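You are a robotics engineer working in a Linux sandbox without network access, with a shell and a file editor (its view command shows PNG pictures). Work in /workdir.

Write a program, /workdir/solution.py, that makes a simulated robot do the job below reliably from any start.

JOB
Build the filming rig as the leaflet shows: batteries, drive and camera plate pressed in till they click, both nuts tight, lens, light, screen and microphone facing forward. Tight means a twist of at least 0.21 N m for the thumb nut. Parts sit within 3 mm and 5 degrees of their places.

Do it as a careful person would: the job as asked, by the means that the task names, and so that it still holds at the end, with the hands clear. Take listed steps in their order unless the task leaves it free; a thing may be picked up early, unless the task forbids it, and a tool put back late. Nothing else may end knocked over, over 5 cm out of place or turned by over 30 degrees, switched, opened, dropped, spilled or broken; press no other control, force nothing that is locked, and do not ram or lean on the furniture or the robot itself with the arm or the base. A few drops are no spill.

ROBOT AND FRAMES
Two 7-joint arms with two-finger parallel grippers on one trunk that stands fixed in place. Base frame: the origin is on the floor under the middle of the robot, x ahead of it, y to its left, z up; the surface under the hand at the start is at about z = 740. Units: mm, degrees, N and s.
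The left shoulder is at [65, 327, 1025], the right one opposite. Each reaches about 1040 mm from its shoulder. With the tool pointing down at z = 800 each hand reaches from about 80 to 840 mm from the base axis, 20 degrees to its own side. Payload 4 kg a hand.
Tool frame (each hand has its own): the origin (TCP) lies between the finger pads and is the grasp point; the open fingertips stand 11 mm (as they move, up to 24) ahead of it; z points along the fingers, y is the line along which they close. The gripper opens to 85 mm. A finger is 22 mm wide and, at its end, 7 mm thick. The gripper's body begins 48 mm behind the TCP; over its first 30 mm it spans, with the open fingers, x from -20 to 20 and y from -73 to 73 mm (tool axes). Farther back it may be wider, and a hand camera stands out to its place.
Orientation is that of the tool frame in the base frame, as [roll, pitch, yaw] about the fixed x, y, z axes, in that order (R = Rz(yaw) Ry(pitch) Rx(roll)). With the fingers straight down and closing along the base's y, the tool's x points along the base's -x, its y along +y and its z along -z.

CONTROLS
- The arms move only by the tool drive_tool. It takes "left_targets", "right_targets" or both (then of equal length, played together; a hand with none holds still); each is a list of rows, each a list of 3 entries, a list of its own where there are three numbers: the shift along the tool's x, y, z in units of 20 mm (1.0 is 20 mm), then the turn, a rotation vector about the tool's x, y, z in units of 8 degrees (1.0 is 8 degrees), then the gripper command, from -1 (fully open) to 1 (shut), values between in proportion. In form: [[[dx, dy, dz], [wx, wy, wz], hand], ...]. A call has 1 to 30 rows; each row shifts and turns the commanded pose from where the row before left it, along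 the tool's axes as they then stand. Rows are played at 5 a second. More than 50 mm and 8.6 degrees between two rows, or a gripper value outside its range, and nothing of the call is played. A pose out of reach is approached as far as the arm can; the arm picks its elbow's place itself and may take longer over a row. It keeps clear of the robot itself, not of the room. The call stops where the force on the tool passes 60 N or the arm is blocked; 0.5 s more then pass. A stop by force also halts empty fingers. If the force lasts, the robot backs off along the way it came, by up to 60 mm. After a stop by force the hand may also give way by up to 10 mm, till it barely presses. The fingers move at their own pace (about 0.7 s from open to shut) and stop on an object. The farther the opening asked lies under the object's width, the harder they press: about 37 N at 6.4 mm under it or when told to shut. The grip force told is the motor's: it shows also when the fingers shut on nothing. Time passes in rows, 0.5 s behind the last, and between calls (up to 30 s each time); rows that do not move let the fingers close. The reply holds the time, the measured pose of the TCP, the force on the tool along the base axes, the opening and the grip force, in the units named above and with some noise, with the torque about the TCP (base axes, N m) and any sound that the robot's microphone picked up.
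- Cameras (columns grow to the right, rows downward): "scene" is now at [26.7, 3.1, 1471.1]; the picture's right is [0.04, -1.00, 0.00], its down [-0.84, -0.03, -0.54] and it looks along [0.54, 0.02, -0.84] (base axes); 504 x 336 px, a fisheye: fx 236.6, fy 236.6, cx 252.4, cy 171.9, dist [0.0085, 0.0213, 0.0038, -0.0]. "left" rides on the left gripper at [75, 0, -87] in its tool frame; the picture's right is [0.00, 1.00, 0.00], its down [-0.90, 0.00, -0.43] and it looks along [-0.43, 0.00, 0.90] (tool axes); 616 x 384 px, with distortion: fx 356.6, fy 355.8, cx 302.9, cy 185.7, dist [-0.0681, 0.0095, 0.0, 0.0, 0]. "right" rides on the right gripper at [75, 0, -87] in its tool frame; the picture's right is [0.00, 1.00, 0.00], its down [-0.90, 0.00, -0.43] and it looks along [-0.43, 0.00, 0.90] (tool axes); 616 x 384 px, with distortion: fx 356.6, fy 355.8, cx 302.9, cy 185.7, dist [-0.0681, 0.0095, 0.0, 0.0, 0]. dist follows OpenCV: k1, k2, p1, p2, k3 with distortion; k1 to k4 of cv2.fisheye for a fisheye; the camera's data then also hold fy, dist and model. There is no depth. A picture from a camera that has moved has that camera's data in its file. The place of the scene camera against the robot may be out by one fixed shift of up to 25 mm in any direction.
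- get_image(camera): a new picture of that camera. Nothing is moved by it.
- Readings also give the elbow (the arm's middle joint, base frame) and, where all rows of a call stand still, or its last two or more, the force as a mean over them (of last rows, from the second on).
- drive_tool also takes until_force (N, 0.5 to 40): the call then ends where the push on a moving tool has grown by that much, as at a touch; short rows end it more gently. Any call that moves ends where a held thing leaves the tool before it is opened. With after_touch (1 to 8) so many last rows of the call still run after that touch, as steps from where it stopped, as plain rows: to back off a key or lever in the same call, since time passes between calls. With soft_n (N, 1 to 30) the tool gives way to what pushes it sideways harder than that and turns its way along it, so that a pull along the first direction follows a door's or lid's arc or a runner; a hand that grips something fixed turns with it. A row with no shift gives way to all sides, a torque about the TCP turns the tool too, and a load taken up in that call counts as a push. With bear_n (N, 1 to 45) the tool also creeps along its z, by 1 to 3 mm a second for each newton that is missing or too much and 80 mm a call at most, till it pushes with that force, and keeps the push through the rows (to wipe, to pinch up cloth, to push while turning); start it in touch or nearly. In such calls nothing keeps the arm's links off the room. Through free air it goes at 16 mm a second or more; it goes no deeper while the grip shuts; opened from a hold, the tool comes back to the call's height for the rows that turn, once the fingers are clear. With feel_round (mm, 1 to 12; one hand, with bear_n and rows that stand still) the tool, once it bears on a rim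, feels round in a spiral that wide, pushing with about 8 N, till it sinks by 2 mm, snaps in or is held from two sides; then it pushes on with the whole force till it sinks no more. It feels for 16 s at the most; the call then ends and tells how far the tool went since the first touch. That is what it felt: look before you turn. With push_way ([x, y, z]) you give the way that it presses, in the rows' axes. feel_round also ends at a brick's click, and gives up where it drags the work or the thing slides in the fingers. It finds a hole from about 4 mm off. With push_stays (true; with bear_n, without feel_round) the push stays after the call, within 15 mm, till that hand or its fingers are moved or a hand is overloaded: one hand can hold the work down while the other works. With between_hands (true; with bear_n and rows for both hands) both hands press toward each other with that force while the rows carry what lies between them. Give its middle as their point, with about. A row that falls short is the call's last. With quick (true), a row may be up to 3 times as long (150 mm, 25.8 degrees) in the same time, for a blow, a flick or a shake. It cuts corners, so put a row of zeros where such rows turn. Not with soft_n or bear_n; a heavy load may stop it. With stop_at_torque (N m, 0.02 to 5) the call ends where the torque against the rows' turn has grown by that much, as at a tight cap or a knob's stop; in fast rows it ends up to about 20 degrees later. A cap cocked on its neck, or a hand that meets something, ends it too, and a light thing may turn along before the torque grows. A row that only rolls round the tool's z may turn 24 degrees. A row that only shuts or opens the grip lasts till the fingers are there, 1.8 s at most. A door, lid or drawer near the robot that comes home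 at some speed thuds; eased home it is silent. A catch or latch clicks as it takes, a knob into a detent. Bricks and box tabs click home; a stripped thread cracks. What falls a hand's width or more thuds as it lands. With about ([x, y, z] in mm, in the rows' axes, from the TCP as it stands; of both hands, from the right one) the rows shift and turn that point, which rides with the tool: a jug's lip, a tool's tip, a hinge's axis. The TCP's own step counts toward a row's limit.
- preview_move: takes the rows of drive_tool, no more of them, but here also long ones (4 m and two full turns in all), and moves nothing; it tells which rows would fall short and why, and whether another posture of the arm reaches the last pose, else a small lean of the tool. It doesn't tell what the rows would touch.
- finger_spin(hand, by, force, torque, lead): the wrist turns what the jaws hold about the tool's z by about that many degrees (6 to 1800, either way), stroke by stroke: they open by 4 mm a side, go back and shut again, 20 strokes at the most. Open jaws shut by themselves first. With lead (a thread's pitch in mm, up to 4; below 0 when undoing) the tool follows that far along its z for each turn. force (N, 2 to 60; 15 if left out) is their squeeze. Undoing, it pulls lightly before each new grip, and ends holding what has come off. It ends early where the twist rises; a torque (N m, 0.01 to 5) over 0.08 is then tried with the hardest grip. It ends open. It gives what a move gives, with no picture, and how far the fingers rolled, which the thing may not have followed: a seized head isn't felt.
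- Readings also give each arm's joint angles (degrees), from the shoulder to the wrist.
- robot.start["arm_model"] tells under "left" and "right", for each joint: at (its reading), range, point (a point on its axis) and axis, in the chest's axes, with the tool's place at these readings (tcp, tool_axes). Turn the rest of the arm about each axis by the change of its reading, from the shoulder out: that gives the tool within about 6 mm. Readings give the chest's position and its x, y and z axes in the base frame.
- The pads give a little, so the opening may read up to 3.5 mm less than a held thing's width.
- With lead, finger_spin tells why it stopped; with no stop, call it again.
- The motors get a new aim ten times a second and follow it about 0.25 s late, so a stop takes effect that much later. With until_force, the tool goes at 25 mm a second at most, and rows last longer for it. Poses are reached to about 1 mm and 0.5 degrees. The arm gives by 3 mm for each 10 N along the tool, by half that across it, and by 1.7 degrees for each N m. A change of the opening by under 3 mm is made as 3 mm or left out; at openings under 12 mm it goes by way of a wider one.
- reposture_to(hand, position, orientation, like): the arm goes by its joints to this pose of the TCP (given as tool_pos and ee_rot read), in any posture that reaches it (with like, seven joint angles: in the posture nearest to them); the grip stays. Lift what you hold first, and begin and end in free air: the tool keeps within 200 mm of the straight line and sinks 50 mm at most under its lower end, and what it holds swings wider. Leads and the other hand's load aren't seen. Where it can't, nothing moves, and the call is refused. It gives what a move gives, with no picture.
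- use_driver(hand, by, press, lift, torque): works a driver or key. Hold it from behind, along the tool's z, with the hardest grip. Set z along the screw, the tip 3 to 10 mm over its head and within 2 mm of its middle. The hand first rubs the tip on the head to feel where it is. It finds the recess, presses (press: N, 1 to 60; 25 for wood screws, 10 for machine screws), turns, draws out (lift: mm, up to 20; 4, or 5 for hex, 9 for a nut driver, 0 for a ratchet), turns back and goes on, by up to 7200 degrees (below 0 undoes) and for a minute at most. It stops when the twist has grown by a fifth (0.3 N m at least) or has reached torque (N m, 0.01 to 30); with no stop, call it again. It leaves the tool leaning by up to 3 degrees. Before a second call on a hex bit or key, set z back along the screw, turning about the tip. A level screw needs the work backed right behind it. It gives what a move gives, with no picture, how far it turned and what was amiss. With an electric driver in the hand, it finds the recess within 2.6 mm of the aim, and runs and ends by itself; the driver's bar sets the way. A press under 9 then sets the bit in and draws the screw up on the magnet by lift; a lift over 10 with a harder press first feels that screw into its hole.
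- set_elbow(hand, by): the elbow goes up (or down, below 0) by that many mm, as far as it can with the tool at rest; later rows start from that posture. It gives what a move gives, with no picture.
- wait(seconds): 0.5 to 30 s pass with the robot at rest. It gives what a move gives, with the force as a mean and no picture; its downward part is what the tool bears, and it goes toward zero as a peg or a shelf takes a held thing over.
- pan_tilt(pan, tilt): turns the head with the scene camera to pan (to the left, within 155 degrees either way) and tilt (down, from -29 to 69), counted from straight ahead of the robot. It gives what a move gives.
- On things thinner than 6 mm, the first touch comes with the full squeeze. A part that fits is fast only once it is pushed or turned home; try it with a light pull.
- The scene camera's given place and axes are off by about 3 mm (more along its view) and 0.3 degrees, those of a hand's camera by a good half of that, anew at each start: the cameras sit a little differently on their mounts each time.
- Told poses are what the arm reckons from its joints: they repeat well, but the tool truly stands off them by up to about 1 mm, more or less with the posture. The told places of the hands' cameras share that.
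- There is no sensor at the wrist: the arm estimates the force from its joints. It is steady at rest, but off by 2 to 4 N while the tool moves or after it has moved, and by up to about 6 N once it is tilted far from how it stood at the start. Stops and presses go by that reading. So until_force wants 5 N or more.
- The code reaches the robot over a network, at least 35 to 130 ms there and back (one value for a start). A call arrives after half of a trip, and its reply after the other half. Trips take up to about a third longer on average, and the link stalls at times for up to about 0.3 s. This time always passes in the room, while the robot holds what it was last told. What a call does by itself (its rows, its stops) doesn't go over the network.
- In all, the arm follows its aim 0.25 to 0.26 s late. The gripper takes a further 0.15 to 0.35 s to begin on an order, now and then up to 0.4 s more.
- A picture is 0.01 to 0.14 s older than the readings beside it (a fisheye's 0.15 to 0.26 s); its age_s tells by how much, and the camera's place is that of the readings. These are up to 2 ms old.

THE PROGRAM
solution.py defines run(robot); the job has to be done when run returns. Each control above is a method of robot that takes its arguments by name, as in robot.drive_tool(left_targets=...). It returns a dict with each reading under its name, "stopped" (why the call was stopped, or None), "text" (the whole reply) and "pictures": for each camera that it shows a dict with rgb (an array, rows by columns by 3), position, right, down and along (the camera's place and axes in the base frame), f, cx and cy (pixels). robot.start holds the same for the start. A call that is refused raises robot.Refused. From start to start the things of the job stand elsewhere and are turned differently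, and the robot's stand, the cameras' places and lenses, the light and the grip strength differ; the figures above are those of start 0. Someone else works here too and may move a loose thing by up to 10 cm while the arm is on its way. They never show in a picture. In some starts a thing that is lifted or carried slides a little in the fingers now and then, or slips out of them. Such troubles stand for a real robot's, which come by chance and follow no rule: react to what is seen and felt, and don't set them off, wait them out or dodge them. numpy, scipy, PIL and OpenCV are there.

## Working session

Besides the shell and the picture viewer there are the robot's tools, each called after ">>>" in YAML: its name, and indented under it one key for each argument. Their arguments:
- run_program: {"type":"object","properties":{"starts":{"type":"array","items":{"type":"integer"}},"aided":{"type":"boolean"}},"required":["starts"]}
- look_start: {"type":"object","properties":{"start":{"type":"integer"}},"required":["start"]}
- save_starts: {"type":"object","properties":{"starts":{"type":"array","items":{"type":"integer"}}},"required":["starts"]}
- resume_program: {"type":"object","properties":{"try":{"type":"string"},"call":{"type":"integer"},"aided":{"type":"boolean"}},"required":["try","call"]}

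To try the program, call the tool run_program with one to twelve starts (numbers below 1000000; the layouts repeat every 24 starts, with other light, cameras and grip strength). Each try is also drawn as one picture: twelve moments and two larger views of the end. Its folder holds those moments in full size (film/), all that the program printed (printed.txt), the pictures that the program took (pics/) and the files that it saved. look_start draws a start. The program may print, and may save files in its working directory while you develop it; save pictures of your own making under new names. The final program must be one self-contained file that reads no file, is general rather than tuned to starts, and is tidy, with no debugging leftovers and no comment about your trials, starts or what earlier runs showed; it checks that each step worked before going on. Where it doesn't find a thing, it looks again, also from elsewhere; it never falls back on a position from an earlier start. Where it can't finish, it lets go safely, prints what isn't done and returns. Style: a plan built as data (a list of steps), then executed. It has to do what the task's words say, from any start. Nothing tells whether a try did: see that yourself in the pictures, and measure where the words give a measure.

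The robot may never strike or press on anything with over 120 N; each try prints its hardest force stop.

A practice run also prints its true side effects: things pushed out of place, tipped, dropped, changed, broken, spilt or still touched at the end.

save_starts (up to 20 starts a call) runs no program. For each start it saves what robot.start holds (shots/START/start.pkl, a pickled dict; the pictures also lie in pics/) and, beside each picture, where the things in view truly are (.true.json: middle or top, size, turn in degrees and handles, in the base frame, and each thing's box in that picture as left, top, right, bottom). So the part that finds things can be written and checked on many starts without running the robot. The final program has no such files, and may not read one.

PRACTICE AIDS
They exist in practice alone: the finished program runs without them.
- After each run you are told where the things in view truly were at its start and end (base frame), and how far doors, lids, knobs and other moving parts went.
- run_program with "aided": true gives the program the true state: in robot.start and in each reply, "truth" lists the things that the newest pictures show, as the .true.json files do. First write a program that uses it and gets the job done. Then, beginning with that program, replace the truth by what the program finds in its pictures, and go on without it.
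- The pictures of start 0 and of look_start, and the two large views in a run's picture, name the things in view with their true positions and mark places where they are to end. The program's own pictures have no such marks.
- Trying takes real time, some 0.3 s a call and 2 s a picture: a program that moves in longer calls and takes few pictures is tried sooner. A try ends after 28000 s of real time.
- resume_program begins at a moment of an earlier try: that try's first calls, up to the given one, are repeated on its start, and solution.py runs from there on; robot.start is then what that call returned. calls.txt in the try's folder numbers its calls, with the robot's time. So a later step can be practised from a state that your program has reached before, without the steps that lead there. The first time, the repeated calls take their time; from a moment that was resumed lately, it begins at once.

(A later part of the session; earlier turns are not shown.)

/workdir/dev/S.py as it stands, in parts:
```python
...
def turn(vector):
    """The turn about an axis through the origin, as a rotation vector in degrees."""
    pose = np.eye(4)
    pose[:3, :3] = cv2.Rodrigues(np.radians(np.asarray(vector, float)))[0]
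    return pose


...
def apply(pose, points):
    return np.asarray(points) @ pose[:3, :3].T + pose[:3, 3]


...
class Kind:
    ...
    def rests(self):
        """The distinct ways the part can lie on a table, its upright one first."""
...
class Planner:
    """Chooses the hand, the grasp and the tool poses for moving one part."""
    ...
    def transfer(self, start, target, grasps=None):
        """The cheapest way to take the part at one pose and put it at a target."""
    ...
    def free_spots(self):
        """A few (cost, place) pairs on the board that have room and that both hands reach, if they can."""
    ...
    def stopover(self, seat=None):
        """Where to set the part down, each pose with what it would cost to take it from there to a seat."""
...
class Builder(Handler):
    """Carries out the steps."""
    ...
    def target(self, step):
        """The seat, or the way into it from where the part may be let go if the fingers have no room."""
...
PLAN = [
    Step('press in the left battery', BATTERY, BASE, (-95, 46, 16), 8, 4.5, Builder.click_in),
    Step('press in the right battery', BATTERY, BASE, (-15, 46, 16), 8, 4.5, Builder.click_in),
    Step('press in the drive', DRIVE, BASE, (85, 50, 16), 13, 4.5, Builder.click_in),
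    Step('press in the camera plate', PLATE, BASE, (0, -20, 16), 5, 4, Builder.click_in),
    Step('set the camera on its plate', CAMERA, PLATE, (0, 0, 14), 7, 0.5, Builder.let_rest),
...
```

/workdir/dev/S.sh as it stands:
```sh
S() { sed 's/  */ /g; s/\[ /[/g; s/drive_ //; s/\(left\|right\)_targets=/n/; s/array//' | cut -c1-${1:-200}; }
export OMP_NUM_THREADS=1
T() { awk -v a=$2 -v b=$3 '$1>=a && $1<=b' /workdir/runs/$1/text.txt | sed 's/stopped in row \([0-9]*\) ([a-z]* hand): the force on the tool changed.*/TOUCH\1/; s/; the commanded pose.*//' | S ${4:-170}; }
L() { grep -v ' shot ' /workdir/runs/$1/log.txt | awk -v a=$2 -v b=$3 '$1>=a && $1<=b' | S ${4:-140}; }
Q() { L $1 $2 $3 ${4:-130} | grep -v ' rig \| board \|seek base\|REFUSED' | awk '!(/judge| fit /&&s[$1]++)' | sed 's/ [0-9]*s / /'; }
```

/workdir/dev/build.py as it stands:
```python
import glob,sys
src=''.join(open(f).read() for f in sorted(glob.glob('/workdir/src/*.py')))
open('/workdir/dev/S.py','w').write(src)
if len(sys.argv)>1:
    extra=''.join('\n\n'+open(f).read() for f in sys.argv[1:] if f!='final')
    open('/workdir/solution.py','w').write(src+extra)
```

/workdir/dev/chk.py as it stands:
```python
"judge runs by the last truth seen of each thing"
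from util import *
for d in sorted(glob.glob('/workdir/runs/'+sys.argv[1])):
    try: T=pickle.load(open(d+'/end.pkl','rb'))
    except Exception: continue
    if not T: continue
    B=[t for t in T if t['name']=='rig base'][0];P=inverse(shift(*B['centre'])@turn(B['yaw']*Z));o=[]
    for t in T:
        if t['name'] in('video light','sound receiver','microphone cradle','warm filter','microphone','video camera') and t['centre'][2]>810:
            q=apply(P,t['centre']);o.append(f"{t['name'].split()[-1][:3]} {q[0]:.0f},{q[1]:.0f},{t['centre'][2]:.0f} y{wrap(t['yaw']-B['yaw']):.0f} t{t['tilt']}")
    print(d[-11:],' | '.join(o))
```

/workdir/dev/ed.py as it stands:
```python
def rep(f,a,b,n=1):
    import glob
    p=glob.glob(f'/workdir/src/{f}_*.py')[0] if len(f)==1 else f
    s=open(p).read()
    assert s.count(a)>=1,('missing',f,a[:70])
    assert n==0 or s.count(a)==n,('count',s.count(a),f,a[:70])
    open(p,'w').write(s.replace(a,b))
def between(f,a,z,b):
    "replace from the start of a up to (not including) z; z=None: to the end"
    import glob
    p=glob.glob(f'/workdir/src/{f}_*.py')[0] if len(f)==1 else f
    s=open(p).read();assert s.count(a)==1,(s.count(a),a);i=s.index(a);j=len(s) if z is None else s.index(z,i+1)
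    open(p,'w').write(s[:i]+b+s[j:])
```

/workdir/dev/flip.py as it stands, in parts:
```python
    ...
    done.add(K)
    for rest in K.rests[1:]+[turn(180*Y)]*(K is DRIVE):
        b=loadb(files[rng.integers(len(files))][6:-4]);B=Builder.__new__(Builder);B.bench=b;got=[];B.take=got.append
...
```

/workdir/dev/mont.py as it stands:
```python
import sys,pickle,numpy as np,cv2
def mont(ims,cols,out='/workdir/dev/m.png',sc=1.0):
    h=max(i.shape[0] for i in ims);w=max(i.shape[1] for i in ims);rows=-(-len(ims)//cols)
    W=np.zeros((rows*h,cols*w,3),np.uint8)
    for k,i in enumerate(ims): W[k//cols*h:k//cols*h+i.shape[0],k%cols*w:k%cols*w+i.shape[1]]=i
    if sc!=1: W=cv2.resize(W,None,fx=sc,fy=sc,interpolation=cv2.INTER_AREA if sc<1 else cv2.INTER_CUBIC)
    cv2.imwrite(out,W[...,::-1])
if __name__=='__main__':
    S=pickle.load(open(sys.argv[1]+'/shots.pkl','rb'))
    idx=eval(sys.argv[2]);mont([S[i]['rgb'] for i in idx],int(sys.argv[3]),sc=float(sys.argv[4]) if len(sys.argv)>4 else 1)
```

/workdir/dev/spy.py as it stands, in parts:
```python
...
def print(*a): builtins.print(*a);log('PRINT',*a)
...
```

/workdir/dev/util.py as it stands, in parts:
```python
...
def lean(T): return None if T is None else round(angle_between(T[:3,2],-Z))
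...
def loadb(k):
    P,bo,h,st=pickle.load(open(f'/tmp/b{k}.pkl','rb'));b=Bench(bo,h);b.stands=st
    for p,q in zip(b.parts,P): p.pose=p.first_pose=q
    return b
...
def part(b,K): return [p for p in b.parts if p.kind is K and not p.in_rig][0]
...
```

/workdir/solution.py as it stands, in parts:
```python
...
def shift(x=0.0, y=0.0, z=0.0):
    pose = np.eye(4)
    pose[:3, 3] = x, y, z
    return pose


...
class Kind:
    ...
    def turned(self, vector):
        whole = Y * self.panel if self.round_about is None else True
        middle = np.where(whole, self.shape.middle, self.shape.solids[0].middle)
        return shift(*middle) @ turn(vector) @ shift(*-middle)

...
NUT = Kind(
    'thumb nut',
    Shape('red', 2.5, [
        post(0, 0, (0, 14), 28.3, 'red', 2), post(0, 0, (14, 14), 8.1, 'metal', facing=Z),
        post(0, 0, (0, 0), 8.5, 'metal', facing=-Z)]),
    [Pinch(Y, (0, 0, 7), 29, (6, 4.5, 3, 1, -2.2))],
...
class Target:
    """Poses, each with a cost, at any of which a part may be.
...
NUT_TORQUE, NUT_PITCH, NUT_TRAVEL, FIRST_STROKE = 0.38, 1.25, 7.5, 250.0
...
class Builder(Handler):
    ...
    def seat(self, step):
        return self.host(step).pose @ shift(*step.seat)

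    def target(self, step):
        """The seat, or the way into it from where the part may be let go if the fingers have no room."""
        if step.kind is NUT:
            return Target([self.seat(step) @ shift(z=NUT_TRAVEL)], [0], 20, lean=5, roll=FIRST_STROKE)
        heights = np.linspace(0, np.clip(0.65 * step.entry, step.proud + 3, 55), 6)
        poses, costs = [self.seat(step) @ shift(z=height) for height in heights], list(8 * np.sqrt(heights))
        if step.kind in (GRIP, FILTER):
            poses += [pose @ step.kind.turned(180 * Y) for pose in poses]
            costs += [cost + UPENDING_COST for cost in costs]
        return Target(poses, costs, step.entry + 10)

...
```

>>> run_program:
  starts: [132,133,134,135,136,137,138,139,140,141,142,143]
  aided: true

```text
start 132: the program ran to its end; ended at 2210 s after 1169 calls; force stops 0; side effects: none; picture: runs/023_start132/film.png
truly, at the start (base frame, mm): rig base middle [551.0, -64.0, 814.0], turned -92.0 degrees; wooden grip middle [719.0, 243.0, 798.0], turned -36.0 degrees; wooden grip middle [675.0, -395.0, 798.0], turned 85.0 degrees; video camera middle [462.0, 350.0, 784.0], turned -143.0 degrees; top bar middle [557.0, -537.0, 755.0], turned -179.0 degrees; video light middle [716.0, -304.0, 784.0], turned -124.0 degrees; warm filter middle [635.0, 306.0, 779.0], turned 1.0 degrees; sound receiver middle [588.0, 152.0, 776.0], turned -66.0 degrees; microphone cradle middle [412.0, -206.0, 770.0], turned -20.0 degrees; microphone middle [513.0, -383.0, 761.0], turned -171.0 degrees; rig battery middle [719.0, 29.0, 761.0], turned -38.0 degrees; thumb nut middle [423.0, -124.0, 755.0], turned 10.0 degrees; rig battery middle [726.0, 115.0, 761.0], turned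 27.0 degrees; thumb nut middle [449.0, -369.0, 755.0], turned 92.0 degrees; video drive middle [690.0, -173.0, 778.0], turned 1.0 degrees; camera plate middle [414.0, 138.0, 758.0], turned 113.0 degrees
truly, at the end (base frame, mm): rig base middle [551.0, -64.0, 814.0], turned -92.0 degrees; wooden grip middle [536.0, 46.0, 814.0], turned 143.0 degrees; wooden grip middle [527.0, -173.0, 814.0], turned 175.0 degrees; video camera middle [513.0, -61.0, 814.0], turned -92.0 degrees; top bar middle [530.0, -63.0, 874.0], turned -92.0 degrees; video light middle [716.0, -305.0, 784.0], turned -124.0 degrees; warm filter middle [635.0, 306.0, 779.0], turned 1.0 degrees; sound receiver middle [589.0, 152.0, 776.0], turned -66.0 degrees; microphone cradle middle [412.0, -206.0, 770.0], turned -20.0 degrees; microphone middle [514.0, -383.0, 761.0], turned -171.0 degrees; rig battery middle [598.0, -51.0, 777.0], turned -93.0 degrees; thumb nut middle [536.0, 47.0, 879.0], turned 46.0 degrees; rig battery middle [601.0, 29.0, 777.0], turned 88.0 degrees; thumb nut middle [465.0, -422.0, 755.0], turned 88.0 degrees; video drive middle [598.0, -151.0, 794.0], turned -92.0 degrees
UPEND thumb nut
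tighten the right thumb nut: the thumb nut lay where it could not be gripped
tighten the right thumb nut: the thumb nut lay where it could not be gripped
tighten the right thumb nut: the thumb nut lay where it could not be gripped
tighten the right thumb nut: the thumb nut lay where it could not be gripped
tighten the right thumb nut: the thumb nut lay where it could not be gripped
tighten the right thumb nut: the thumb nut lay where it could not be gripped
tighten the right thumb nut: the thumb nut lay where it could not be gripped
tighten the right thumb nut: the thumb nut lay where it could not be gripped
tighten the right thumb nut: the thumb nut lay where it could not be gripped
tighten the right thumb nut: the thumb nut lay where it could not be gripped
tighten the right thumb nut: the thumb nut lay where it could not be gripped
tighten the right thumb nut: the thumb nut lay where it could not be gripped
tighten the right thumb nut: the thumb nut lay where it could not be gripped
tighten the right thumb nut: the thumb nut lay where it could not be gripped
tighten the right thumb nut: the thumb nut lay where it could not be gripped
tighten the right thumb nut: the thumb nut lay where it could not be gripped
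Not done: tighten the right thumb nut; stand the light in its shoe; stand the receiver in its shoe; stand the cradle in its shoe; slide the filter into the light; lay the microphone in its cradle

start 133: the program ran to its end; ended at 2312 s after 1166 calls; force stops 0; side effects: none; picture: runs/023_start133/film.png
truly, at the start (base frame, mm): rig base middle [487.0, 18.0, 814.0], turned -90.0 degrees; wooden grip middle [621.0, 211.0, 798.0], turned 143.0 degrees; wooden grip middle [494.0, -500.0, 790.0], turned -149.0 degrees; video camera middle [392.0, 339.0, 784.0], turned -9.0 degrees; top bar middle [525.0, -368.0, 766.0], turned 0.0 degrees; video light middle [632.0, -208.0, 784.0], turned 28.0 degrees; warm filter middle [589.0, 407.0, 779.0], turned 0.0 degrees; sound receiver middle [683.0, 176.0, 776.0], turned 105.0 degrees; microphone cradle middle [358.0, 61.0, 770.0], turned -131.0 degrees; microphone middle [365.0, -228.0, 761.0], turned 22.0 degrees; rig battery middle [650.0, 308.0, 761.0], turned 77.0 degrees; thumb nut middle [497.0, 315.0, 755.0], turned 25.0 degrees; rig battery middle [600.0, 25.0, 761.0], turned -96.0 degrees; thumb nut middle [614.0, -141.0, 755.0], turned 172.0 degrees; video drive middle [637.0, -73.0, 778.0], turned 0.0 degrees; camera plate middle [367.0, 238.0, 758.0], turned -118.0 degrees
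truly, at the end (base frame, mm): rig base middle [488.0, 17.0, 814.0], turned -90.0 degrees; wooden grip middle [468.0, 128.0, 814.0], turned -112.0 degrees; wooden grip middle [467.0, -92.0, 814.0], turned -134.0 degrees; video camera middle [450.0, 17.0, 814.0], turned -90.0 degrees; top bar middle [468.0, 18.0, 874.0], turned 90.0 degrees; video light middle [468.0, 78.0, 908.0], turned -91.0 degrees; warm filter middle [461.0, 78.0, 929.0], turned -91.0 degrees; sound receiver middle [469.0, 18.0, 900.0], turned -91.0 degrees; microphone cradle middle [468.0, -42.0, 894.0], turned 90.0 degrees; microphone middle [467.0, -42.0, 912.0], turned -90.0 degrees; rig battery middle [534.0, 112.0, 777.0], turned -90.0 degrees; thumb nut middle [468.0, 128.0, 879.0], turned 82.0 degrees; rig battery middle [534.0, 32.0, 777.0], turned -90.0 degrees; thumb nut middle [467.0, -92.0, 879.0], turned -165.0 degrees
press in the right battery: stopped in row 4 (left hand): the held thing left the tool; the commanded pose is now the measured one
UPEND drive
press in the drive: the drive went down without a click and has to be turned over
slide the filter into the light: stopped (left hand): the held thing left the tool; the commanded pose is now the measured one
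slide the filter into the light: stopped in row 13 (right hand): the held thing left the tool; the commanded pose is now the measured one
slide the filter into the light: stopped in row 10 (left hand): the held thing left the tool; the commanded pose is now the measured one
The rig is built.

start 134: the program ran to its end; ended at 1839 s after 882 calls; force stops 0; side effects: none; picture: runs/023_start134/film.png
truly, at the start (base frame, mm): rig base middle [585.0, -90.0, 814.0], turned -90.0 degrees; wooden grip middle [756.0, 154.0, 798.0], turned -24.0 degrees; wooden grip middle [744.0, -263.0, 798.0], turned -33.0 degrees; video camera middle [558.0, 299.0, 784.0], turned 92.0 degrees; top bar middle [625.0, -475.0, 766.0], turned 0.0 degrees; video light middle [779.0, -415.0, 784.0], turned 28.0 degrees; warm filter middle [685.0, 300.0, 779.0], turned 0.0 degrees; sound receiver middle [633.0, 108.0, 776.0], turned -25.0 degrees; microphone cradle middle [472.0, -233.0, 770.0], turned 156.0 degrees; microphone middle [572.0, -343.0, 761.0], turned -89.0 degrees; rig battery middle [697.0, 235.0, 761.0], turned -96.0 degrees; thumb nut middle [528.0, 115.0, 755.0], turned 38.0 degrees; rig battery middle [770.0, -77.0, 761.0], turned 46.0 degrees; thumb nut middle [445.0, -351.0, 752.0], turned 179.0 degrees; video drive middle [735.0, -180.0, 778.0], turned 0.0 degrees; camera plate middle [460.0, 206.0, 758.0], turned 37.0 degrees
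truly, at the end (base frame, mm): rig base middle [586.0, -90.0, 814.0], turned -90.0 degrees; wooden grip middle [566.0, 20.0, 814.0], turned -54.0 degrees; wooden grip middle [566.0, -199.0, 814.0], turned 147.0 degrees; video camera middle [547.0, -89.0, 814.0], turned -90.0 degrees; top bar middle [566.0, -89.0, 874.0], turned 90.0 degrees; video light middle [565.0, -29.0, 908.0], turned -90.0 degrees; warm filter middle [558.0, -29.0, 929.0], turned -90.0 degrees; sound receiver middle [566.0, -89.0, 900.0], turned -90.0 degrees; microphone middle [567.0, -149.0, 912.0], turned -90.0 degrees; thumb nut middle [566.0, 20.0, 879.0], turned 98.0 degrees; rig battery middle [632.0, -75.0, 777.0], turned 90.0 degrees; thumb nut middle [566.0, -200.0, 879.0], turned 88.0 degrees; video drive middle [636.0, -175.0, 794.0], turned -90.0 degrees
UPEND drive
press in the drive: the drive went down without a click and has to be turned over
The rig is built.

start 135: the program ran to its end; ended at 2205 s after 1209 calls; force stops 0; side effects: none; picture: runs/023_start135/film.png
truly, at the start (base frame, mm): rig base middle [554.0, -73.0, 814.0], turned 91.0 degrees; wooden grip middle [752.0, 159.0, 798.0], turned 95.0 degrees; wooden grip middle [792.0, -317.0, 798.0], turned -164.0 degrees; video camera middle [528.0, 216.0, 784.0], turned 10.0 degrees; top bar middle [635.0, -483.0, 766.0], turned 0.0 degrees; video light middle [716.0, -359.0, 784.0], turned -64.0 degrees; warm filter middle [688.0, 292.0, 779.0], turned 0.0 degrees; sound receiver middle [790.0, 107.0, 776.0], turned 23.0 degrees; microphone cradle middle [471.0, -410.0, 770.0], turned 45.0 degrees; microphone middle [605.0, -399.0, 766.0], turned -90.0 degrees; rig battery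 middle [767.0, 250.0, 761.0], turned 47.0 degrees; thumb nut middle [487.0, 305.0, 755.0], turned 121.0 degrees; rig battery middle [672.0, -2.0, 761.0], turned 60.0 degrees; thumb nut middle [465.0, -339.0, 755.0], turned 59.0 degrees; video drive middle [743.0, -187.0, 778.0], turned 0.0 degrees; camera plate middle [461.0, 113.0, 758.0], turned 112.0 degrees
truly, at the end (base frame, mm): rig base middle [553.0, -73.0, 814.0], turned 92.0 degrees; wooden grip middle [569.0, 38.0, 814.0], turned 49.0 degrees; wooden grip middle [577.0, -182.0, 814.0], turned -43.0 degrees; video camera middle [591.0, -71.0, 814.0], turned 92.0 degrees; top bar middle [573.0, -72.0, 874.0], turned 92.0 degrees; video light middle [717.0, -359.0, 784.0], turned -64.0 degrees; warm filter middle [689.0, 292.0, 779.0], turned 0.0 degrees; sound receiver middle [790.0, 107.0, 776.0], turned 23.0 degrees; microphone cradle middle [472.0, -410.0, 770.0], turned 45.0 degrees; microphone middle [605.0, -399.0, 766.0], turned -90.0 degrees; rig battery middle [507.0, -89.0, 777.0], turned -88.0 degrees; thumb nut middle [568.0, 243.0, 755.0], turned 120.0 degrees; rig battery middle [510.0, -169.0, 777.0], turned -88.0 degrees; thumb nut middle [577.0, -182.0, 879.0], turned -151.0 degrees; video drive middle [500.0, 10.0, 794.0], turned 92.0 degrees
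UPEND thumb nut
tighten the right thumb nut: the thumb nut lay where it could not be gripped
tighten the right thumb nut: the thumb nut lay where it could not be gripped
tighten the right thumb nut: the thumb nut lay where it could not be gripped
tighten the right thumb nut: the thumb nut lay where it could not be gripped
tighten the right thumb nut: the thumb nut lay where it could not be gripped
tighten the right thumb nut: the thumb nut lay where it could not be gripped
tighten the right thumb nut: the thumb nut lay where it could not be gripped
tighten the right thumb nut: the thumb nut lay where it could not be gripped
tighten the right thumb nut: the thumb nut lay where it could not be gripped
tighten the right thumb nut: the thumb nut lay where it could not be gripped
tighten the right thumb nut: the thumb nut lay where it could not be gripped
tighten the right thumb nut: the thumb nut lay where it could not be gripped
tighten the right thumb nut: the thumb nut lay where it could not be gripped
tighten the right thumb nut: the thumb nut lay where it could not be gripped
tighten the right thumb nut: the thumb nut lay where it could not be gripped
tighten the right thumb nut: the thumb nut lay where it could not be gripped
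Not done: tighten the right thumb nut; stand the light in its shoe; stand the receiver in its shoe; stand the cradle in its shoe; slide the filter into the light; lay the microphone in its cradle

start 136: the program ran to its end; ended at 2065 s after 1042 calls; force stops 0; side effects: none; picture: runs/023_start136/film.png
truly, at the start (base frame, mm): rig base middle [535.0, -90.0, 814.0], turned -90.0 degrees; wooden grip middle [649.0, 180.0, 798.0], turned 140.0 degrees; wooden grip middle [742.0, -437.0, 798.0], turned -118.0 degrees; video camera middle [485.0, 258.0, 784.0], turned 36.0 degrees; top bar middle [602.0, -536.0, 758.0], turned -58.0 degrees; video light middle [635.0, -280.0, 784.0], turned 75.0 degrees; warm filter middle [635.0, 300.0, 779.0], turned 0.0 degrees; sound receiver middle [595.0, 157.0, 776.0], turned -179.0 degrees; microphone cradle middle [448.0, -465.0, 770.0], turned 120.0 degrees; microphone middle [545.0, -390.0, 766.0], turned -90.0 degrees; rig battery middle [723.0, -130.0, 761.0], turned -20.0 degrees; thumb nut middle [406.0, -28.0, 755.0], turned -104.0 degrees; rig battery middle [708.0, 61.0, 761.0], turned 62.0 degrees; thumb nut middle [398.0, -376.0, 752.0], turned 30.0 degrees; video drive middle [685.0, -180.0, 778.0], turned 0.0 degrees; camera plate middle [530.0, 101.0, 758.0], turned -179.0 degrees
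truly, at the end (base frame, mm): rig base middle [536.0, -89.0, 814.0], turned -90.0 degrees; wooden grip middle [516.0, 21.0, 814.0], turned -161.0 degrees; wooden grip middle [516.0, -199.0, 814.0], turned -43.0 degrees; video camera middle [498.0, -89.0, 814.0], turned -90.0 degrees; top bar middle [516.0, -89.0, 874.0], turned 90.0 degrees; video light middle [515.0, -29.0, 908.0], turned -90.0 degrees; warm filter middle [508.0, -29.0, 929.0], turned -90.0 degrees; sound receiver middle [516.0, -89.0, 900.0], turned -90.0 degrees; microphone cradle middle [516.0, -149.0, 894.0], turned -90.0 degrees; microphone middle [515.0, -150.0, 912.0], turned -90.0 degrees; rig battery middle [582.0, -75.0, 777.0], turned 90.0 degrees; thumb nut middle [516.0, 21.0, 879.0], turned -114.0 degrees; thumb nut middle [515.0, -199.0, 879.0], turned 59.0 degrees
UPEND drive
press in the drive: the drive is not seen in its place
press in the drive: the drive went down without a click and has to be turned over
tighten the right thumb nut: stopped in row 4 (right hand): the held thing left the tool; the commanded pose is now the measured one
The rig is built.

start 137: the program ran to its end; ended at 1372 s after 645 calls; force stops 0; side effects: none; picture: runs/023_start137/film.png
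truly, at the start (base frame, mm): rig base middle [435.0, -40.0, 814.0], turned -90.0 degrees; wooden grip middle [584.0, 303.0, 798.0], turned -35.0 degrees; wooden grip middle [554.0, -335.0, 798.0], turned 62.0 degrees; video camera middle [430.0, 349.0, 784.0], turned 79.0 degrees; top bar middle [475.0, -425.0, 766.0], turned 0.0 degrees; video light middle [617.0, -284.0, 784.0], turned -88.0 degrees; warm filter middle [535.0, 350.0, 779.0], turned 0.0 degrees; sound receiver middle [591.0, 50.0, 776.0], turned -130.0 degrees; microphone cradle middle [313.0, -59.0, 770.0], turned 76.0 degrees; microphone middle [381.0, -339.0, 761.0], turned -125.0 degrees; rig battery middle [593.0, 155.0, 761.0], turned -27.0 degrees; thumb nut middle [306.0, 155.0, 755.0], turned -114.0 degrees; rig battery middle [599.0, -50.0, 761.0], turned -145.0 degrees; thumb nut middle [330.0, -139.0, 755.0], turned 73.0 degrees; video drive middle [585.0, -130.0, 778.0], turned 0.0 degrees; camera plate middle [461.0, 223.0, 758.0], turned 146.0 degrees
truly, at the end (base frame, mm): rig base middle [435.0, -40.0, 814.0], turned -90.0 degrees; wooden grip middle [414.0, 69.0, 814.0], turned 39.0 degrees; wooden grip middle [415.0, -151.0, 814.0], turned 152.0 degrees; video camera middle [398.0, -41.0, 814.0], turned -90.0 degrees; top bar middle [414.0, -40.0, 874.0], turned 90.0 degrees; video light middle [413.0, 20.0, 908.0], turned -90.0 degrees; warm filter middle [406.0, 20.0, 929.0], turned -90.0 degrees; sound receiver middle [415.0, -40.0, 900.0], turned -90.0 degrees; microphone cradle middle [414.0, -100.0, 894.0], turned -90.0 degrees; microphone middle [415.0, -100.0, 912.0], turned -90.0 degrees; rig battery middle [481.0, 55.0, 777.0], turned 90.0 degrees; thumb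 nut middle [415.0, 70.0, 879.0], turned -63.0 degrees; rig battery middle [481.0, -25.0, 777.0], turned -90.0 degrees; thumb nut middle [415.0, -150.0, 879.0], turned -122.0 degrees; video drive middle [485.0, -125.0, 794.0], turned 90.0 degrees
The rig is built.

start 138: the program ran to its end; ended at 1647 s after 697 calls; force stops 0; side effects: none; picture: runs/023_start138/film.png
truly, at the start (base frame, mm): rig base middle [481.0, 67.0, 814.0], turned -89.0 degrees; wooden grip middle [675.0, 387.0, 798.0], turned -98.0 degrees; wooden grip middle [602.0, -215.0, 798.0], turned 2.0 degrees; video camera middle [410.0, 457.0, 784.0], turned 91.0 degrees; top bar middle [466.0, -358.0, 763.0], turned 2.0 degrees; video light middle [627.0, -112.0, 784.0], turned 90.0 degrees; warm filter middle [571.0, 460.0, 779.0], turned 1.0 degrees; sound receiver middle [595.0, 366.0, 776.0], turned -96.0 degrees; microphone cradle middle [403.0, -164.0, 770.0], turned 3.0 degrees; microphone middle [498.0, -232.0, 766.0], turned -89.0 degrees; rig battery middle [674.0, 303.0, 761.0], turned -112.0 degrees; thumb nut middle [419.0, 237.0, 755.0], turned 27.0 degrees; rig battery middle [685.0, -71.0, 761.0], turned -93.0 degrees; thumb nut middle [344.0, 196.0, 754.0], turned 63.0 degrees; video drive middle [633.0, -19.0, 778.0], turned 1.0 degrees; camera plate middle [457.0, 319.0, 758.0], turned -112.0 degrees
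truly, at the end (base frame, mm): rig base middle [481.0, 68.0, 814.0], turned -89.0 degrees; wooden grip middle [458.0, 177.0, 814.0], turned 119.0 degrees; wooden grip middle [463.0, -43.0, 814.0], turned -57.0 degrees; video camera middle [443.0, 66.0, 814.0], turned -88.0 degrees; top bar middle [461.0, 68.0, 874.0], turned -89.0 degrees; video light middle [459.0, 128.0, 908.0], turned -89.0 degrees; warm filter middle [452.0, 128.0, 929.0], turned 91.0 degrees; sound receiver middle [461.0, 68.0, 900.0], turned -89.0 degrees; microphone cradle middle [462.0, 8.0, 894.0], turned 91.0 degrees; microphone middle [461.0, 8.0, 912.0], turned -89.0 degrees; rig battery middle [525.0, 164.0, 777.0], turned -88.0 degrees; thumb nut middle [458.0, 177.0, 879.0], turned 11.0 degrees; rig battery middle [527.0, 84.0, 777.0], turned 92.0 degrees; thumb nut middle [464.0, -43.0, 879.0], turned 148.0 degrees; video drive middle [533.0, -16.0, 794.0], turned 91.0 degrees
The rig is built.

start 139: the program ran to its end; ended at 1858 s after 915 calls; force stops 0; side effects: none; picture: runs/023_start139/film.png
truly, at the start (base frame, mm): rig base middle [585.0, -80.0, 814.0], turned -90.0 degrees; wooden grip middle [773.0, 225.0, 798.0], turned 84.0 degrees; wooden grip middle [728.0, -335.0, 798.0], turned -44.0 degrees; video camera middle [574.0, 273.0, 784.0], turned -111.0 degrees; top bar middle [628.0, -512.0, 761.0], turned -139.0 degrees; video light middle [725.0, -252.0, 784.0], turned 133.0 degrees; warm filter middle [684.0, 311.0, 779.0], turned 0.0 degrees; sound receiver middle [688.0, 176.0, 776.0], turned 178.0 degrees; microphone cradle middle [462.0, -230.0, 770.0], turned 176.0 degrees; microphone middle [597.0, -380.0, 766.0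], turned -90.0 degrees; rig battery middle [711.0, -29.0, 761.0], turned 14.0 degrees; thumb nut middle [485.0, 166.0, 755.0], turned -59.0 degrees; rig battery middle [706.0, -97.0, 761.0], turned 162.0 degrees; thumb nut middle [445.0, 18.0, 752.0], turned -163.0 degrees; video drive middle [736.0, -169.0, 778.0], turned 0.0 degrees; camera plate middle [568.0, 110.0, 758.0], turned 118.0 degrees
truly, at the end (base frame, mm): rig base middle [586.0, -80.0, 814.0], turned -90.0 degrees; wooden grip middle [566.0, 31.0, 814.0], turned -38.0 degrees; wooden grip middle [567.0, -190.0, 814.0], turned -44.0 degrees; video camera middle [549.0, -79.0, 814.0], turned -90.0 degrees; top bar middle [566.0, -79.0, 874.0], turned -90.0 degrees; video light middle [565.0, -20.0, 908.0], turned -90.0 degrees; warm filter middle [558.0, -20.0, 929.0], turned -90.0 degrees; sound receiver middle [566.0, -79.0, 900.0], turned -90.0 degrees; microphone cradle middle [566.0, -140.0, 894.0], turned -90.0 degrees; microphone middle [566.0, -139.0, 912.0], turned -90.0 degrees; thumb nut middle [566.0, 30.0, 879.0], turned 16.0 degrees; rig battery middle [632.0, -65.0, 777.0], turned -90.0 degrees; thumb nut middle [566.0, -190.0, 879.0], turned -74.0 degrees; video drive middle [636.0, -165.0, 794.0], turned -90.0 degrees
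UPEND drive
press in the drive: the drive went down without a click and has to be turned over
press in the camera plate: the fingers did not close on the camera plate
The rig is built.

start 140: the program ran to its end; ended at 1456 s after 654 calls; force stops 0; side effects: none; picture: runs/023_start140/film.png
truly, at the start (base frame, mm): rig base middle [380.0, -28.0, 814.0], turned -91.0 degrees; wooden grip middle [585.0, 1.0, 798.0], turned -139.0 degrees; wooden grip middle [552.0, -373.0, 798.0], turned 96.0 degrees; video camera middle [358.0, 323.0, 784.0], turned -97.0 degrees; top bar middle [448.0, -475.0, 759.0], turned -12.0 degrees; video light middle [573.0, -264.0, 784.0], turned -120.0 degrees; warm filter middle [484.0, 361.0, 779.0], turned -1.0 degrees; sound receiver middle [537.0, 226.0, 776.0], turned -113.0 degrees; microphone cradle middle [389.0, -210.0, 770.0], turned -81.0 degrees; microphone middle [288.0, -340.0, 761.0], turned -78.0 degrees; rig battery middle [461.0, 272.0, 761.0], turned 53.0 degrees; thumb nut middle [267.0, 276.0, 755.0], turned -140.0 degrees; rig battery middle [531.0, 76.0, 761.0], turned 165.0 degrees; thumb nut middle [258.0, -16.0, 755.0], turned 48.0 degrees; video drive middle [529.0, -120.0, 778.0], turned -1.0 degrees; camera plate middle [384.0, 221.0, 758.0], turned 33.0 degrees
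truly, at the end (base frame, mm): rig base middle [380.0, -28.0, 814.0], turned -91.0 degrees; wooden grip middle [361.0, 81.0, 814.0], turned 10.0 degrees; wooden grip middle [359.0, -139.0, 814.0], turned -118.0 degrees; video camera middle [343.0, -28.0, 814.0], turned -91.0 degrees; top bar middle [360.0, -27.0, 874.0], turned 89.0 degrees; video light middle [360.0, 32.0, 908.0], turned -91.0 degrees; warm filter middle [352.0, 32.0, 929.0], turned -91.0 degrees; sound receiver middle [359.0, -28.0, 900.0], turned -91.0 degrees; microphone cradle middle [359.0, -87.0, 894.0], turned -91.0 degrees; microphone middle [359.0, -88.0, 912.0], turned -91.0 degrees; rig battery middle [428.0, 66.0, 777.0], turned -90.0 degrees; thumb nut middle [362.0, 82.0, 879.0], turned -36.0 degrees; rig battery middle [426.0, -14.0, 777.0], turned 89.0 degrees; thumb nut middle [359.0, -138.0, 879.0], turned 14.0 degrees; video drive middle [429.0, -114.0, 794.0], turned 89.0 degrees
The rig is built.

start 141: the program ran to its end; ended at 2342 s after 1187 calls; force stops 0; side effects: none; picture: runs/023_start141/film.png
truly, at the start (base frame, mm): rig base middle [413.0, -124.0, 814.0], turned 59.0 degrees; wooden grip middle [619.0, -14.0, 798.0], turned -43.0 degrees; wooden grip middle [639.0, -316.0, 798.0], turned -61.0 degrees; video camera middle [332.0, 293.0, 784.0], turned -107.0 degrees; top bar middle [419.0, -515.0, 766.0], turned -167.0 degrees; video light middle [589.0, -379.0, 784.0], turned -87.0 degrees; warm filter middle [531.0, 275.0, 779.0], turned 1.0 degrees; sound receiver middle [516.0, 134.0, 776.0], turned -44.0 degrees; microphone cradle middle [459.0, -333.0, 770.0], turned -40.0 degrees; microphone middle [452.0, -417.0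, 766.0], turned -89.0 degrees; rig battery middle [608.0, 95.0, 761.0], turned -25.0 degrees; thumb nut middle [358.0, 119.0, 755.0], turned 104.0 degrees; rig battery middle [591.0, -103.0, 761.0], turned 74.0 degrees; thumb nut middle [343.0, -393.0, 755.0], turned 38.0 degrees; video drive middle [588.0, -205.0, 778.0], turned 1.0 degrees; camera plate middle [438.0, 104.0, 758.0], turned 9.0 degrees
truly, at the end (base frame, mm): rig base middle [412.0, -123.0, 814.0], turned 58.0 degrees; wooden grip middle [488.0, -40.0, 814.0], turned 120.0 degrees; wooden grip middle [371.0, -227.0, 814.0], turned 57.0 degrees; video camera middle [444.0, -143.0, 814.0], turned 58.0 degrees; top bar middle [429.0, -133.0, 874.0], turned -122.0 degrees; video light middle [589.0, -378.0, 784.0], turned -87.0 degrees; warm filter middle [531.0, 275.0, 779.0], turned 1.0 degrees; sound receiver middle [516.0, 135.0, 776.0], turned -44.0 degrees; microphone cradle middle [459.0, -333.0, 770.0], turned -40.0 degrees; microphone middle [452.0, -416.0, 766.0], turned -89.0 degrees; rig battery middle [365.0, -112.0, 777.0], turned -121.0 degrees; thumb nut middle [375.0, 257.0, 755.0], turned 104.0 degrees; rig battery middle [323.0, -180.0, 777.0], turned -121.0 degrees; thumb nut middle [371.0, -227.0, 879.0], turned 174.0 degrees; video drive middle [415.0, -25.0, 794.0], turned 58.0 degrees
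UPEND thumb nut
tighten the right thumb nut: the thumb nut lay where it could not be gripped
tighten the right thumb nut: the thumb nut lay where it could not be gripped
tighten the right thumb nut: the thumb nut lay where it could not be gripped
tighten the right thumb nut: the thumb nut lay where it could not be gripped
tighten the right thumb nut: the thumb nut lay where it could not be gripped
tighten the right thumb nut: the thumb nut lay where it could not be gripped
tighten the right thumb nut: the thumb nut lay where it could not be gripped
tighten the right thumb nut: the thumb nut lay where it could not be gripped
tighten the right thumb nut: the thumb nut lay where it could not be gripped
tighten the right thumb nut: the thumb nut lay where it could not be gripped
tighten the right thumb nut: the thumb nut lay where it could not be gripped
tighten the right thumb nut: the thumb nut lay where it could not be gripped
tighten the right thumb nut: the thumb nut lay where it could not be gripped
tighten the right thumb nut: the thumb nut lay where it could not be gripped
tighten the right thumb nut: the thumb nut lay where it could not be gripped
tighten the right thumb nut: the thumb nut lay where it could not be gripped
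Not done: tighten the right thumb nut; stand the light in its shoe; stand the receiver in its shoe; stand the cradle in its shoe; slide the filter into the light; lay the microphone in its cradle

start 142: the program ran to its end; ended at 1901 s after 861 calls; force stops 0; side effects: none; picture: runs/023_start142/film.png
truly, at the start (base frame, mm): rig base middle [485.0, 10.0, 814.0], turned -90.0 degrees; wooden grip middle [666.0, 355.0, 798.0], turned 127.0 degrees; wooden grip middle [579.0, -290.0, 798.0], turned -20.0 degrees; video camera middle [424.0, 434.0, 784.0], turned 138.0 degrees; top bar middle [525.0, -375.0, 766.0], turned 0.0 degrees; video light middle [667.0, -240.0, 784.0], turned 173.0 degrees; warm filter middle [585.0, 400.0, 779.0], turned 0.0 degrees; sound receiver middle [588.0, 290.0, 776.0], turned -179.0 degrees; microphone cradle middle [550.0, -452.0, 757.0], turned 174.0 degrees; microphone middle [483.0, -226.0, 761.0], turned 138.0 degrees; rig battery middle [635.0, 167.0, 761.0], turned -27.0 degrees; thumb nut middle [345.0, -21.0, 752.0], turned 5.0 degrees; rig battery middle [605.0, 48.0, 761.0], turned 44.0 degrees; thumb nut middle [389.0, -167.0, 755.0], turned 30.0 degrees; video drive middle [635.0, -80.0, 778.0], turned 0.0 degrees; camera plate middle [460.0, 307.0, 758.0], turned 58.0 degrees
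truly, at the end (base frame, mm): rig base middle [485.0, 10.0, 814.0], turned -90.0 degrees; wooden grip middle [465.0, 120.0, 814.0], turned -26.0 degrees; wooden grip middle [464.0, -100.0, 814.0], turned -35.0 degrees; video camera middle [448.0, 10.0, 814.0], turned -90.0 degrees; top bar middle [465.0, 11.0, 874.0], turned 90.0 degrees; video light middle [464.0, 71.0, 908.0], turned -90.0 degrees; warm filter middle [457.0, 71.0, 929.0], turned -91.0 degrees; sound receiver middle [465.0, 11.0, 900.0], turned -90.0 degrees; microphone cradle middle [465.0, -49.0, 894.0], turned 90.0 degrees; microphone middle [464.0, -49.0, 912.0], turned -90.0 degrees; rig battery middle [531.0, 105.0, 777.0], turned 90.0 degrees; thumb nut middle [465.0, -100.0, 879.0], turned 133.0 degrees; rig battery middle [531.0, 25.0, 777.0], turned -90.0 degrees; thumb nut middle [466.0, 120.0, 879.0], turned 179.0 degrees; video drive middle [535.0, -75.0, 794.0], turned -90.0 degrees
UPEND drive
press in the drive: the drive went down without a click and has to be turned over
The rig is built.

start 143: the program ran to its end; ended at 1452 s after 677 calls; force stops 0; side effects: none; picture: runs/023_start143/film.png
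truly, at the start (base frame, mm): rig base middle [591.0, 44.0, 814.0], turned -91.0 degrees; wooden grip middle [796.0, 95.0, 798.0], turned 98.0 degrees; wooden grip middle [761.0, -151.0, 798.0], turned 133.0 degrees; video camera middle [505.0, 424.0, 784.0], turned 46.0 degrees; top bar middle [634.0, -389.0, 761.0], turned 150.0 degrees; video light middle [772.0, -246.0, 784.0], turned 107.0 degrees; warm filter middle [695.0, 432.0, 779.0], turned -1.0 degrees; sound receiver middle [740.0, 391.0, 776.0], turned -31.0 degrees; microphone cradle middle [633.0, -132.0, 770.0], turned -99.0 degrees; microphone middle [599.0, -257.0, 766.0], turned -91.0 degrees; rig battery middle [772.0, 38.0, 761.0], turned -179.0 degrees; thumb nut middle [454.0, 300.0, 752.0], turned 111.0 degrees; rig battery middle [651.0, 379.0, 761.0], turned -81.0 degrees; thumb nut middle [475.0, 136.0, 755.0], turned 95.0 degrees; video drive middle [740.0, -48.0, 778.0], turned -1.0 degrees; camera plate middle [467.0, 198.0, 758.0], turned 10.0 degrees
truly, at the end (base frame, mm): rig base middle [591.0, 44.0, 814.0], turned -91.0 degrees; wooden grip middle [570.0, -66.0, 814.0], turned 8.0 degrees; wooden grip middle [572.0, 154.0, 814.0], turned 132.0 degrees; video camera middle [553.0, 43.0, 814.0], turned -90.0 degrees; top bar middle [571.0, 44.0, 874.0], turned -91.0 degrees; video light middle [571.0, 104.0, 908.0], turned -91.0 degrees; warm filter middle [564.0, 104.0, 929.0], turned -91.0 degrees; sound receiver middle [571.0, 45.0, 900.0], turned -91.0 degrees; microphone middle [572.0, -15.0, 912.0], turned -91.0 degrees; rig battery middle [638.0, 58.0, 777.0], turned 89.0 degrees; thumb nut middle [570.0, -66.0, 879.0], turned -131.0 degrees; thumb nut middle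 [573.0, 154.0, 879.0], turned -37.0 degrees
The rig is built.
```

```bash
cd /workdir/dev; source S.sh; python3 chk.py '023*' 2>&1 | cut -c1-200 | tail -30; grep -h "thumb nut" ../runs/*/log.txt | grep -o "tilt [0-9.]*/[0-9.]*" | awk -F/ '{print int($2/30)*30}' | sort -n | uniq -c; for r in ../runs/023*; do echo "$(basename $r) $(grep -o 'heard: [a-z, ]*' $r/text.txt | sort | uniq -c | tr -s ' \n' ' ')"; done
```

```text
23_start132 cam -2,-38,814 y0 t0
23_start133 cam 0,-38,814 y0 t0 | lig -61,-20,908 y-1 t0 | fil -61,-27,929 y-1 t0 | rec -1,-19,900 y-1 t0 | cra 59,-20,894 y-180 t0 | mic 59,-21,912 y0 t0
23_start134 cam -1,-39,814 y0 t0 | lig -61,-21,908 y0 t0 | fil -61,-28,929 y0 t0 | rec -1,-20,900 y0 t0 | cra 59,-20,894 y-180 t0 | mic 59,-19,912 y0 t0
23_start135 cam 1,-38,814 y0 t0
23_start136 cam 0,-38,814 y0 t0 | lig -60,-21,908 y0 t0 | fil -60,-28,929 y0 t0 | rec 0,-20,900 y0 t0 | cra 60,-20,894 y0 t0 | mic 61,-21,912 y0 t0
23_start137 cam 1,-37,814 y0 t0 | lig -60,-22,908 y0 t0 | fil -60,-29,929 y0 t0 | rec 0,-20,900 y0 t0 | cra 60,-21,894 y0 t0 | mic 60,-20,912 y0 t0
23_start138 cam 1,-38,814 y1 t0 | lig -60,-21,908 y0 t0 | fil -60,-28,929 y-180 t0 | rec -0,-20,900 y0 t0 | cra 60,-20,894 y-180 t0 | mic 60,-21,912 y0 t0
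23_start139 cam -1,-37,814 y0 t0 | lig -60,-21,908 y0 t0 | fil -60,-28,929 y0 t0 | rec -1,-20,900 y0 t0 | cra 60,-20,894 y0 t0 | mic 59,-20,912 y0 t0
23_start140 cam 1,-37,814 y0 t0 | lig -60,-21,908 y0 t0 | fil -60,-29,929 y0 t0 | rec 0,-21,900 y0 t0 | cra 59,-20,894 y0 t0 | mic 60,-20,912 y0 t0
23_start141 cam -0,-38,814 y0 t0
23_start142 cam -0,-37,814 y0 t0 | lig -61,-21,908 y0 t0 | fil -61,-28,929 y-1 t0 | rec -1,-20,900 y0 t0 | cra 59,-20,894 y-180 t0 | mic 59,-21,912 y0 t0
23_start143 cam 2,-38,814 y1 t0 | lig -60,-21,908 y0 t0 | fil -60,-28,929 y0 t0 | rec -1,-20,900 y0 t0 | cra 59,-19,894 y0 t0 | mic 59,-18,912 y0 t0
   1595 0
      7 30
023_start132  4 heard: snap 
023_start133  4 heard: snap 3 heard: thud 
023_start134  4 heard: snap 
023_start135  4 heard: snap 
023_start136  4 heard: snap 1 heard: thud 
023_start137  4 heard: snap 
023_start138  4 heard: snap 
023_start139  4 heard: snap 
023_start140  4 heard: snap 
023_start141  4 heard: snap 
023_start142  4 heard: snap 
023_start143  4 heard: snap 
```

```bash
cd /workdir/dev; source S.sh; n=$(grep -n "STEP slide the filter" ../runs/023_start133/log.txt | head -1 | cut -d: -f2 | cut -d' ' -f1); Q 023_start133 $n 2000 | head -60
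```

```text
846 fit let_rest>inspect cradle 0.54 [-0.2 0.7 0.3] [0.2 0.4 -0. ] err [0.4 1. 1.5] yaw -0.4 tilt 0.9/0
846 STEP slide the filter into the light
846 plan filter 12 33.0 left (3, 0.0, 0, 0, 0, 19) 0.2s
855 judge filter 0.69 [589.2 407.2 782.2] 0 err [-0.8 0.2 3.2] yaw -0.3 tilt 0.0/0
863 PRINT slide the filter into the light: stopped (left hand): the held thing left the tool; the commanded pose is now the 
907 seek filter 0.59 (([478.1, 250.6, 749.5]), 90) err [0.1 0.6 0.5] yaw -0.4 tilt 90.0/90 6s
907 plan filter 12 433.6 left (64, 106, 120, 30, 53, 80) 0.5s
907 plan filter 49 230.5 right (64, 84, 75, 15, 29, 80) 0.2s
915 judge filter 0.29 [479.2 250. 749.3] 90 err [1.2 -0. 0.3] yaw -0.5 tilt 90.0/90
929 SLID filter 0.47 0.83 [-0. 0.1 0.1] [-0. 4. 0.] err [1.5 -1. 0.6] yaw -0.4 tilt 3.8/4
932 held filter 0.81 0.82 [-0.1 -0.1 0.1] [0.1 -0. 0.1] err [0.4 -0.7 0.5] yaw -0.3 tilt 0.1/0
933 PRINT slide the filter into the light: stopped in row 13 (right hand): the held thing left the tool; the commanded pose 
978 seek filter 0.54 (([585. , 375.6, 757.1]), 78) err [-1. 0.6 1.1] yaw -0.1 tilt 78.5/103 3s
978 plan filter 12 302.8 left (64, 106, 60, 42, 43, 80) 0.5s
978 plan filter 49 210.1 left (64, 62, 60, 42, 68, 80) 0.1s
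994 judge filter 0.6 [585.3 375.5 756.7] 78 err [-0.7 0.5 0.7] yaw -0.2 tilt 77.8/103
1005 held filter 0.68 0.7 [-0.2 0.1 0.2] [0.1 0.1 0.1] err [-0.9 0.5 -0.4] yaw 0.5 tilt 37.7/38
1006 PRINT slide the filter into the light: stopped in row 10 (left hand): the held thing left the tool; the commanded pose 
1051 seek filter 0.5 (([589.4, 441.1, 754.9]), 74) err [-0.6 0.1 0.9] yaw -0.1 tilt 73.6/106 2s
1051 plan filter 12 277.9 left (64, 62, 60, 46, 83, 80) 0.2s
1051 plan filter 49 221.9 left (64, 62, 60, 46, 80, 80) 0.1s
1067 judge filter 0.54 [589.2 441.2 754.5] 74 err [-0.8 0.2 0.5] yaw -0.2 tilt 73.8/106
1080 held filter 0.74 0.75 [-0.2 0.1 0.3] [0. 0. -0.] err [-0. 1.1 -0.8] yaw -0.2 tilt 29.6/30
1083 plan filter 12 33.0 left (3, 0.0, 0, 0, 0, 19) 0.1s
1093 judge filter 0.82 [588.8 408.1 779. ] 0 err [-0.2 0.1 0. ] yaw -0.5 tilt 0.0/0
1103 held filter 0.65 0.65 [0. 0. 0.] [0. -0. -0.] err [-0.5 0.5 -0.1] yaw -0.4 tilt 0.3/0
1106 held filter 0.59 0.59 [-0. 0. 0.] [-0. 0. -0.] err [-0.3 -0.1 -0.2] yaw -0.4 tilt 0.1/0
1108 lower True 12.0 [0.3 -0.1 6.7]
1116 fit let_rest>inspect filter 0.59 [-0. 0.3 -0.5] [-0.7 0.1 -0. ] err [-0.5 0.9 0.3] yaw 0.5 tilt 0.3/0
1116 STEP lay the microphone in its cradle
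1116 plan microphone 6 28.6 right (24, 0.0, 0, 0, 13, 40) 0.2s
1125 judge microphone 0.55 [364.9 -228.3 760.8] 0 err [-0.1 -0.3 -0.2] yaw -0.0 tilt 0.0/1
1135 SLID microphone 0.5 0.66 [1.2 -0.1 2. ] [-0. 3. -0.] err [1.8 -1.2 1.9] yaw -0.0 tilt 2.9/2
1138 held microphone 0.64 0.64 [0. 0. -0.] [-0. 0. -0.] err [1.4 -0.9 2.1] yaw -0.4 tilt 0.0/2
1141 held microphone 0.64 0.64 [0. 0.1 0. ] [-0. 0.1 -0.1] err [1.5 -0.7 2. ] yaw -0.3 tilt 0.1/2
1145 lower True 0.0 [-0.1 -0.1 0.7]
1161 fit lay_in>inspect microphone 0.56 [-0.2 -0.9 0.1] [-0.4 0. -0.2] err [1.7 -0.4 1.1] yaw -0.7 tilt 0.5/0
1165 END 3361 cpu 305
```

```bash
cd /workdir/dev; cat > e1.py <<'EOF'
from ed import *
rep('i', '''        if step.kind is NUT:
            return Target([self.seat(step) @ shift(z=NUT_TRAVEL)], [0], 20, lean=5, roll=FIRST_STROKE)
''', '''        upended = step.kind.turned(180 * Y)
        if step.kind is NUT:
            pose = self.seat(step) @ shift(z=NUT_TRAVEL)
            return Target([pose, pose @ upended], [0, 0], 20, lean=5, roll=FIRST_STROKE)
''')
rep('i', "            poses += [pose @ step.kind.turned(180 * Y) for pose in poses]\n", "            poses += [pose @ upended for pose in poses]\n")
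EOF
python3 e1.py; python3 build.py spy.py; sed -i 's/\[turn(180\*Y)\]\*(K is DRIVE)/[turn(180*Y)]*(K in (DRIVE,NUT))/' flip.py; (timeout 400 python3 flip.py 3 nut > /tmp/f1.txt 2>&1 & timeout 500 python3 -u mock.py 50 2>&1 | tail -8; wait); cat /tmp/f1.txt; python3 build.py final; awk 'length>120' ../solution.py; python3 -m pyflakes ../solution.py 2>&1 | head; wc -l ../solution.py; tail -8 ../solution.py; cp ../solution.py ../final_v2.txt
```

```text
ok
thumb nut [ 0.5 -0.9  0. ] | w29 2>2 c1182 t90 up0 | LOOP 62s
thumb nut [-0.  0. -1.] | w29 0>0 c12 t0 up-1 0s
python3.13: No module named pyflakes
2052 ../solution.py
]


def run(robot):
    builder = Builder(robot)
    undone = list(itertools.dropwhile(builder.carry_out, PLAN))
    builder.stand_clear()
    print('Not done: ' + '; '.join(step.title for step in undone) if undone else 'The rig is built.')
```

```bash
cd /workdir/dev; cat > t.py <<'EOF'
from util import *
b=loadb(50);B=Builder.__new__(Builder);B.bench=b;st=PLAN[8];K=NUT
for s2 in PLAN[:8]: q=part(b,s2.kind);q.pose=B.seat(s2);q.in_rig=True
p=part(b,K);pl=Planner(b,p);spots=pl.free_spots();print([(round(c),s.round()) for c,s in spots]);print([r[2,:3].round(2) for r in K.rests])
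for yaw in range(0,360,60):
    ly=turn(yaw*Z)@K.rests[1]@shift(*-K.shape.middle);p.pose=shift(*(spots[1][1]-apply(ly,K.shape.corners)[:,2].min()*Z))@ly
    so=pl.stopover(B.target(st));up=[i for i,P in enumerate(so.poses) if P[2,2]>.9]
    t=pl.transfer(p.pose,Target([so.poses[i] for i in up],[so.costs[i] for i in up]))
    print(yaw,len(so.poses),len(up),np.round([so.costs[i] for i in up]),round(min(t.cost,1e5)),t.grasp and (t.grasp.cost,lean(t.pick.tool),round(t.pick.cost)))
EOF
timeout 500 python3 t.py
```

```text
[(1, array([555., 101., 748.])), (8, array([531., 177., 748.])), (11, array([604., 177., 748.])), (14, array([676., 177., 748.])), (14, array([ 628., -528.,  748.])), (14, array([580., 252., 748.]))]
[array([0., 0., 1.]), array([ 0.46, -0.89,  0.  ])]
0 54 6 [14. 20. 23. 26. 25. 26.] 100000 None
60 54 6 [14. 20. 23. 26. 25. 26.] 248 (88.0, 60, 102)
120 54 6 [14. 20. 23. 26. 25. 26.] 233 (88.0, 60, 89)
180 54 6 [14. 20. 23. 26. 25. 26.] 100000 None
240 54 6 [14. 20. 23. 26. 25. 26.] 100000 None
300 54 6 [14. 20. 23. 26. 25. 26.] 224 (88.0, 60, 81)
```

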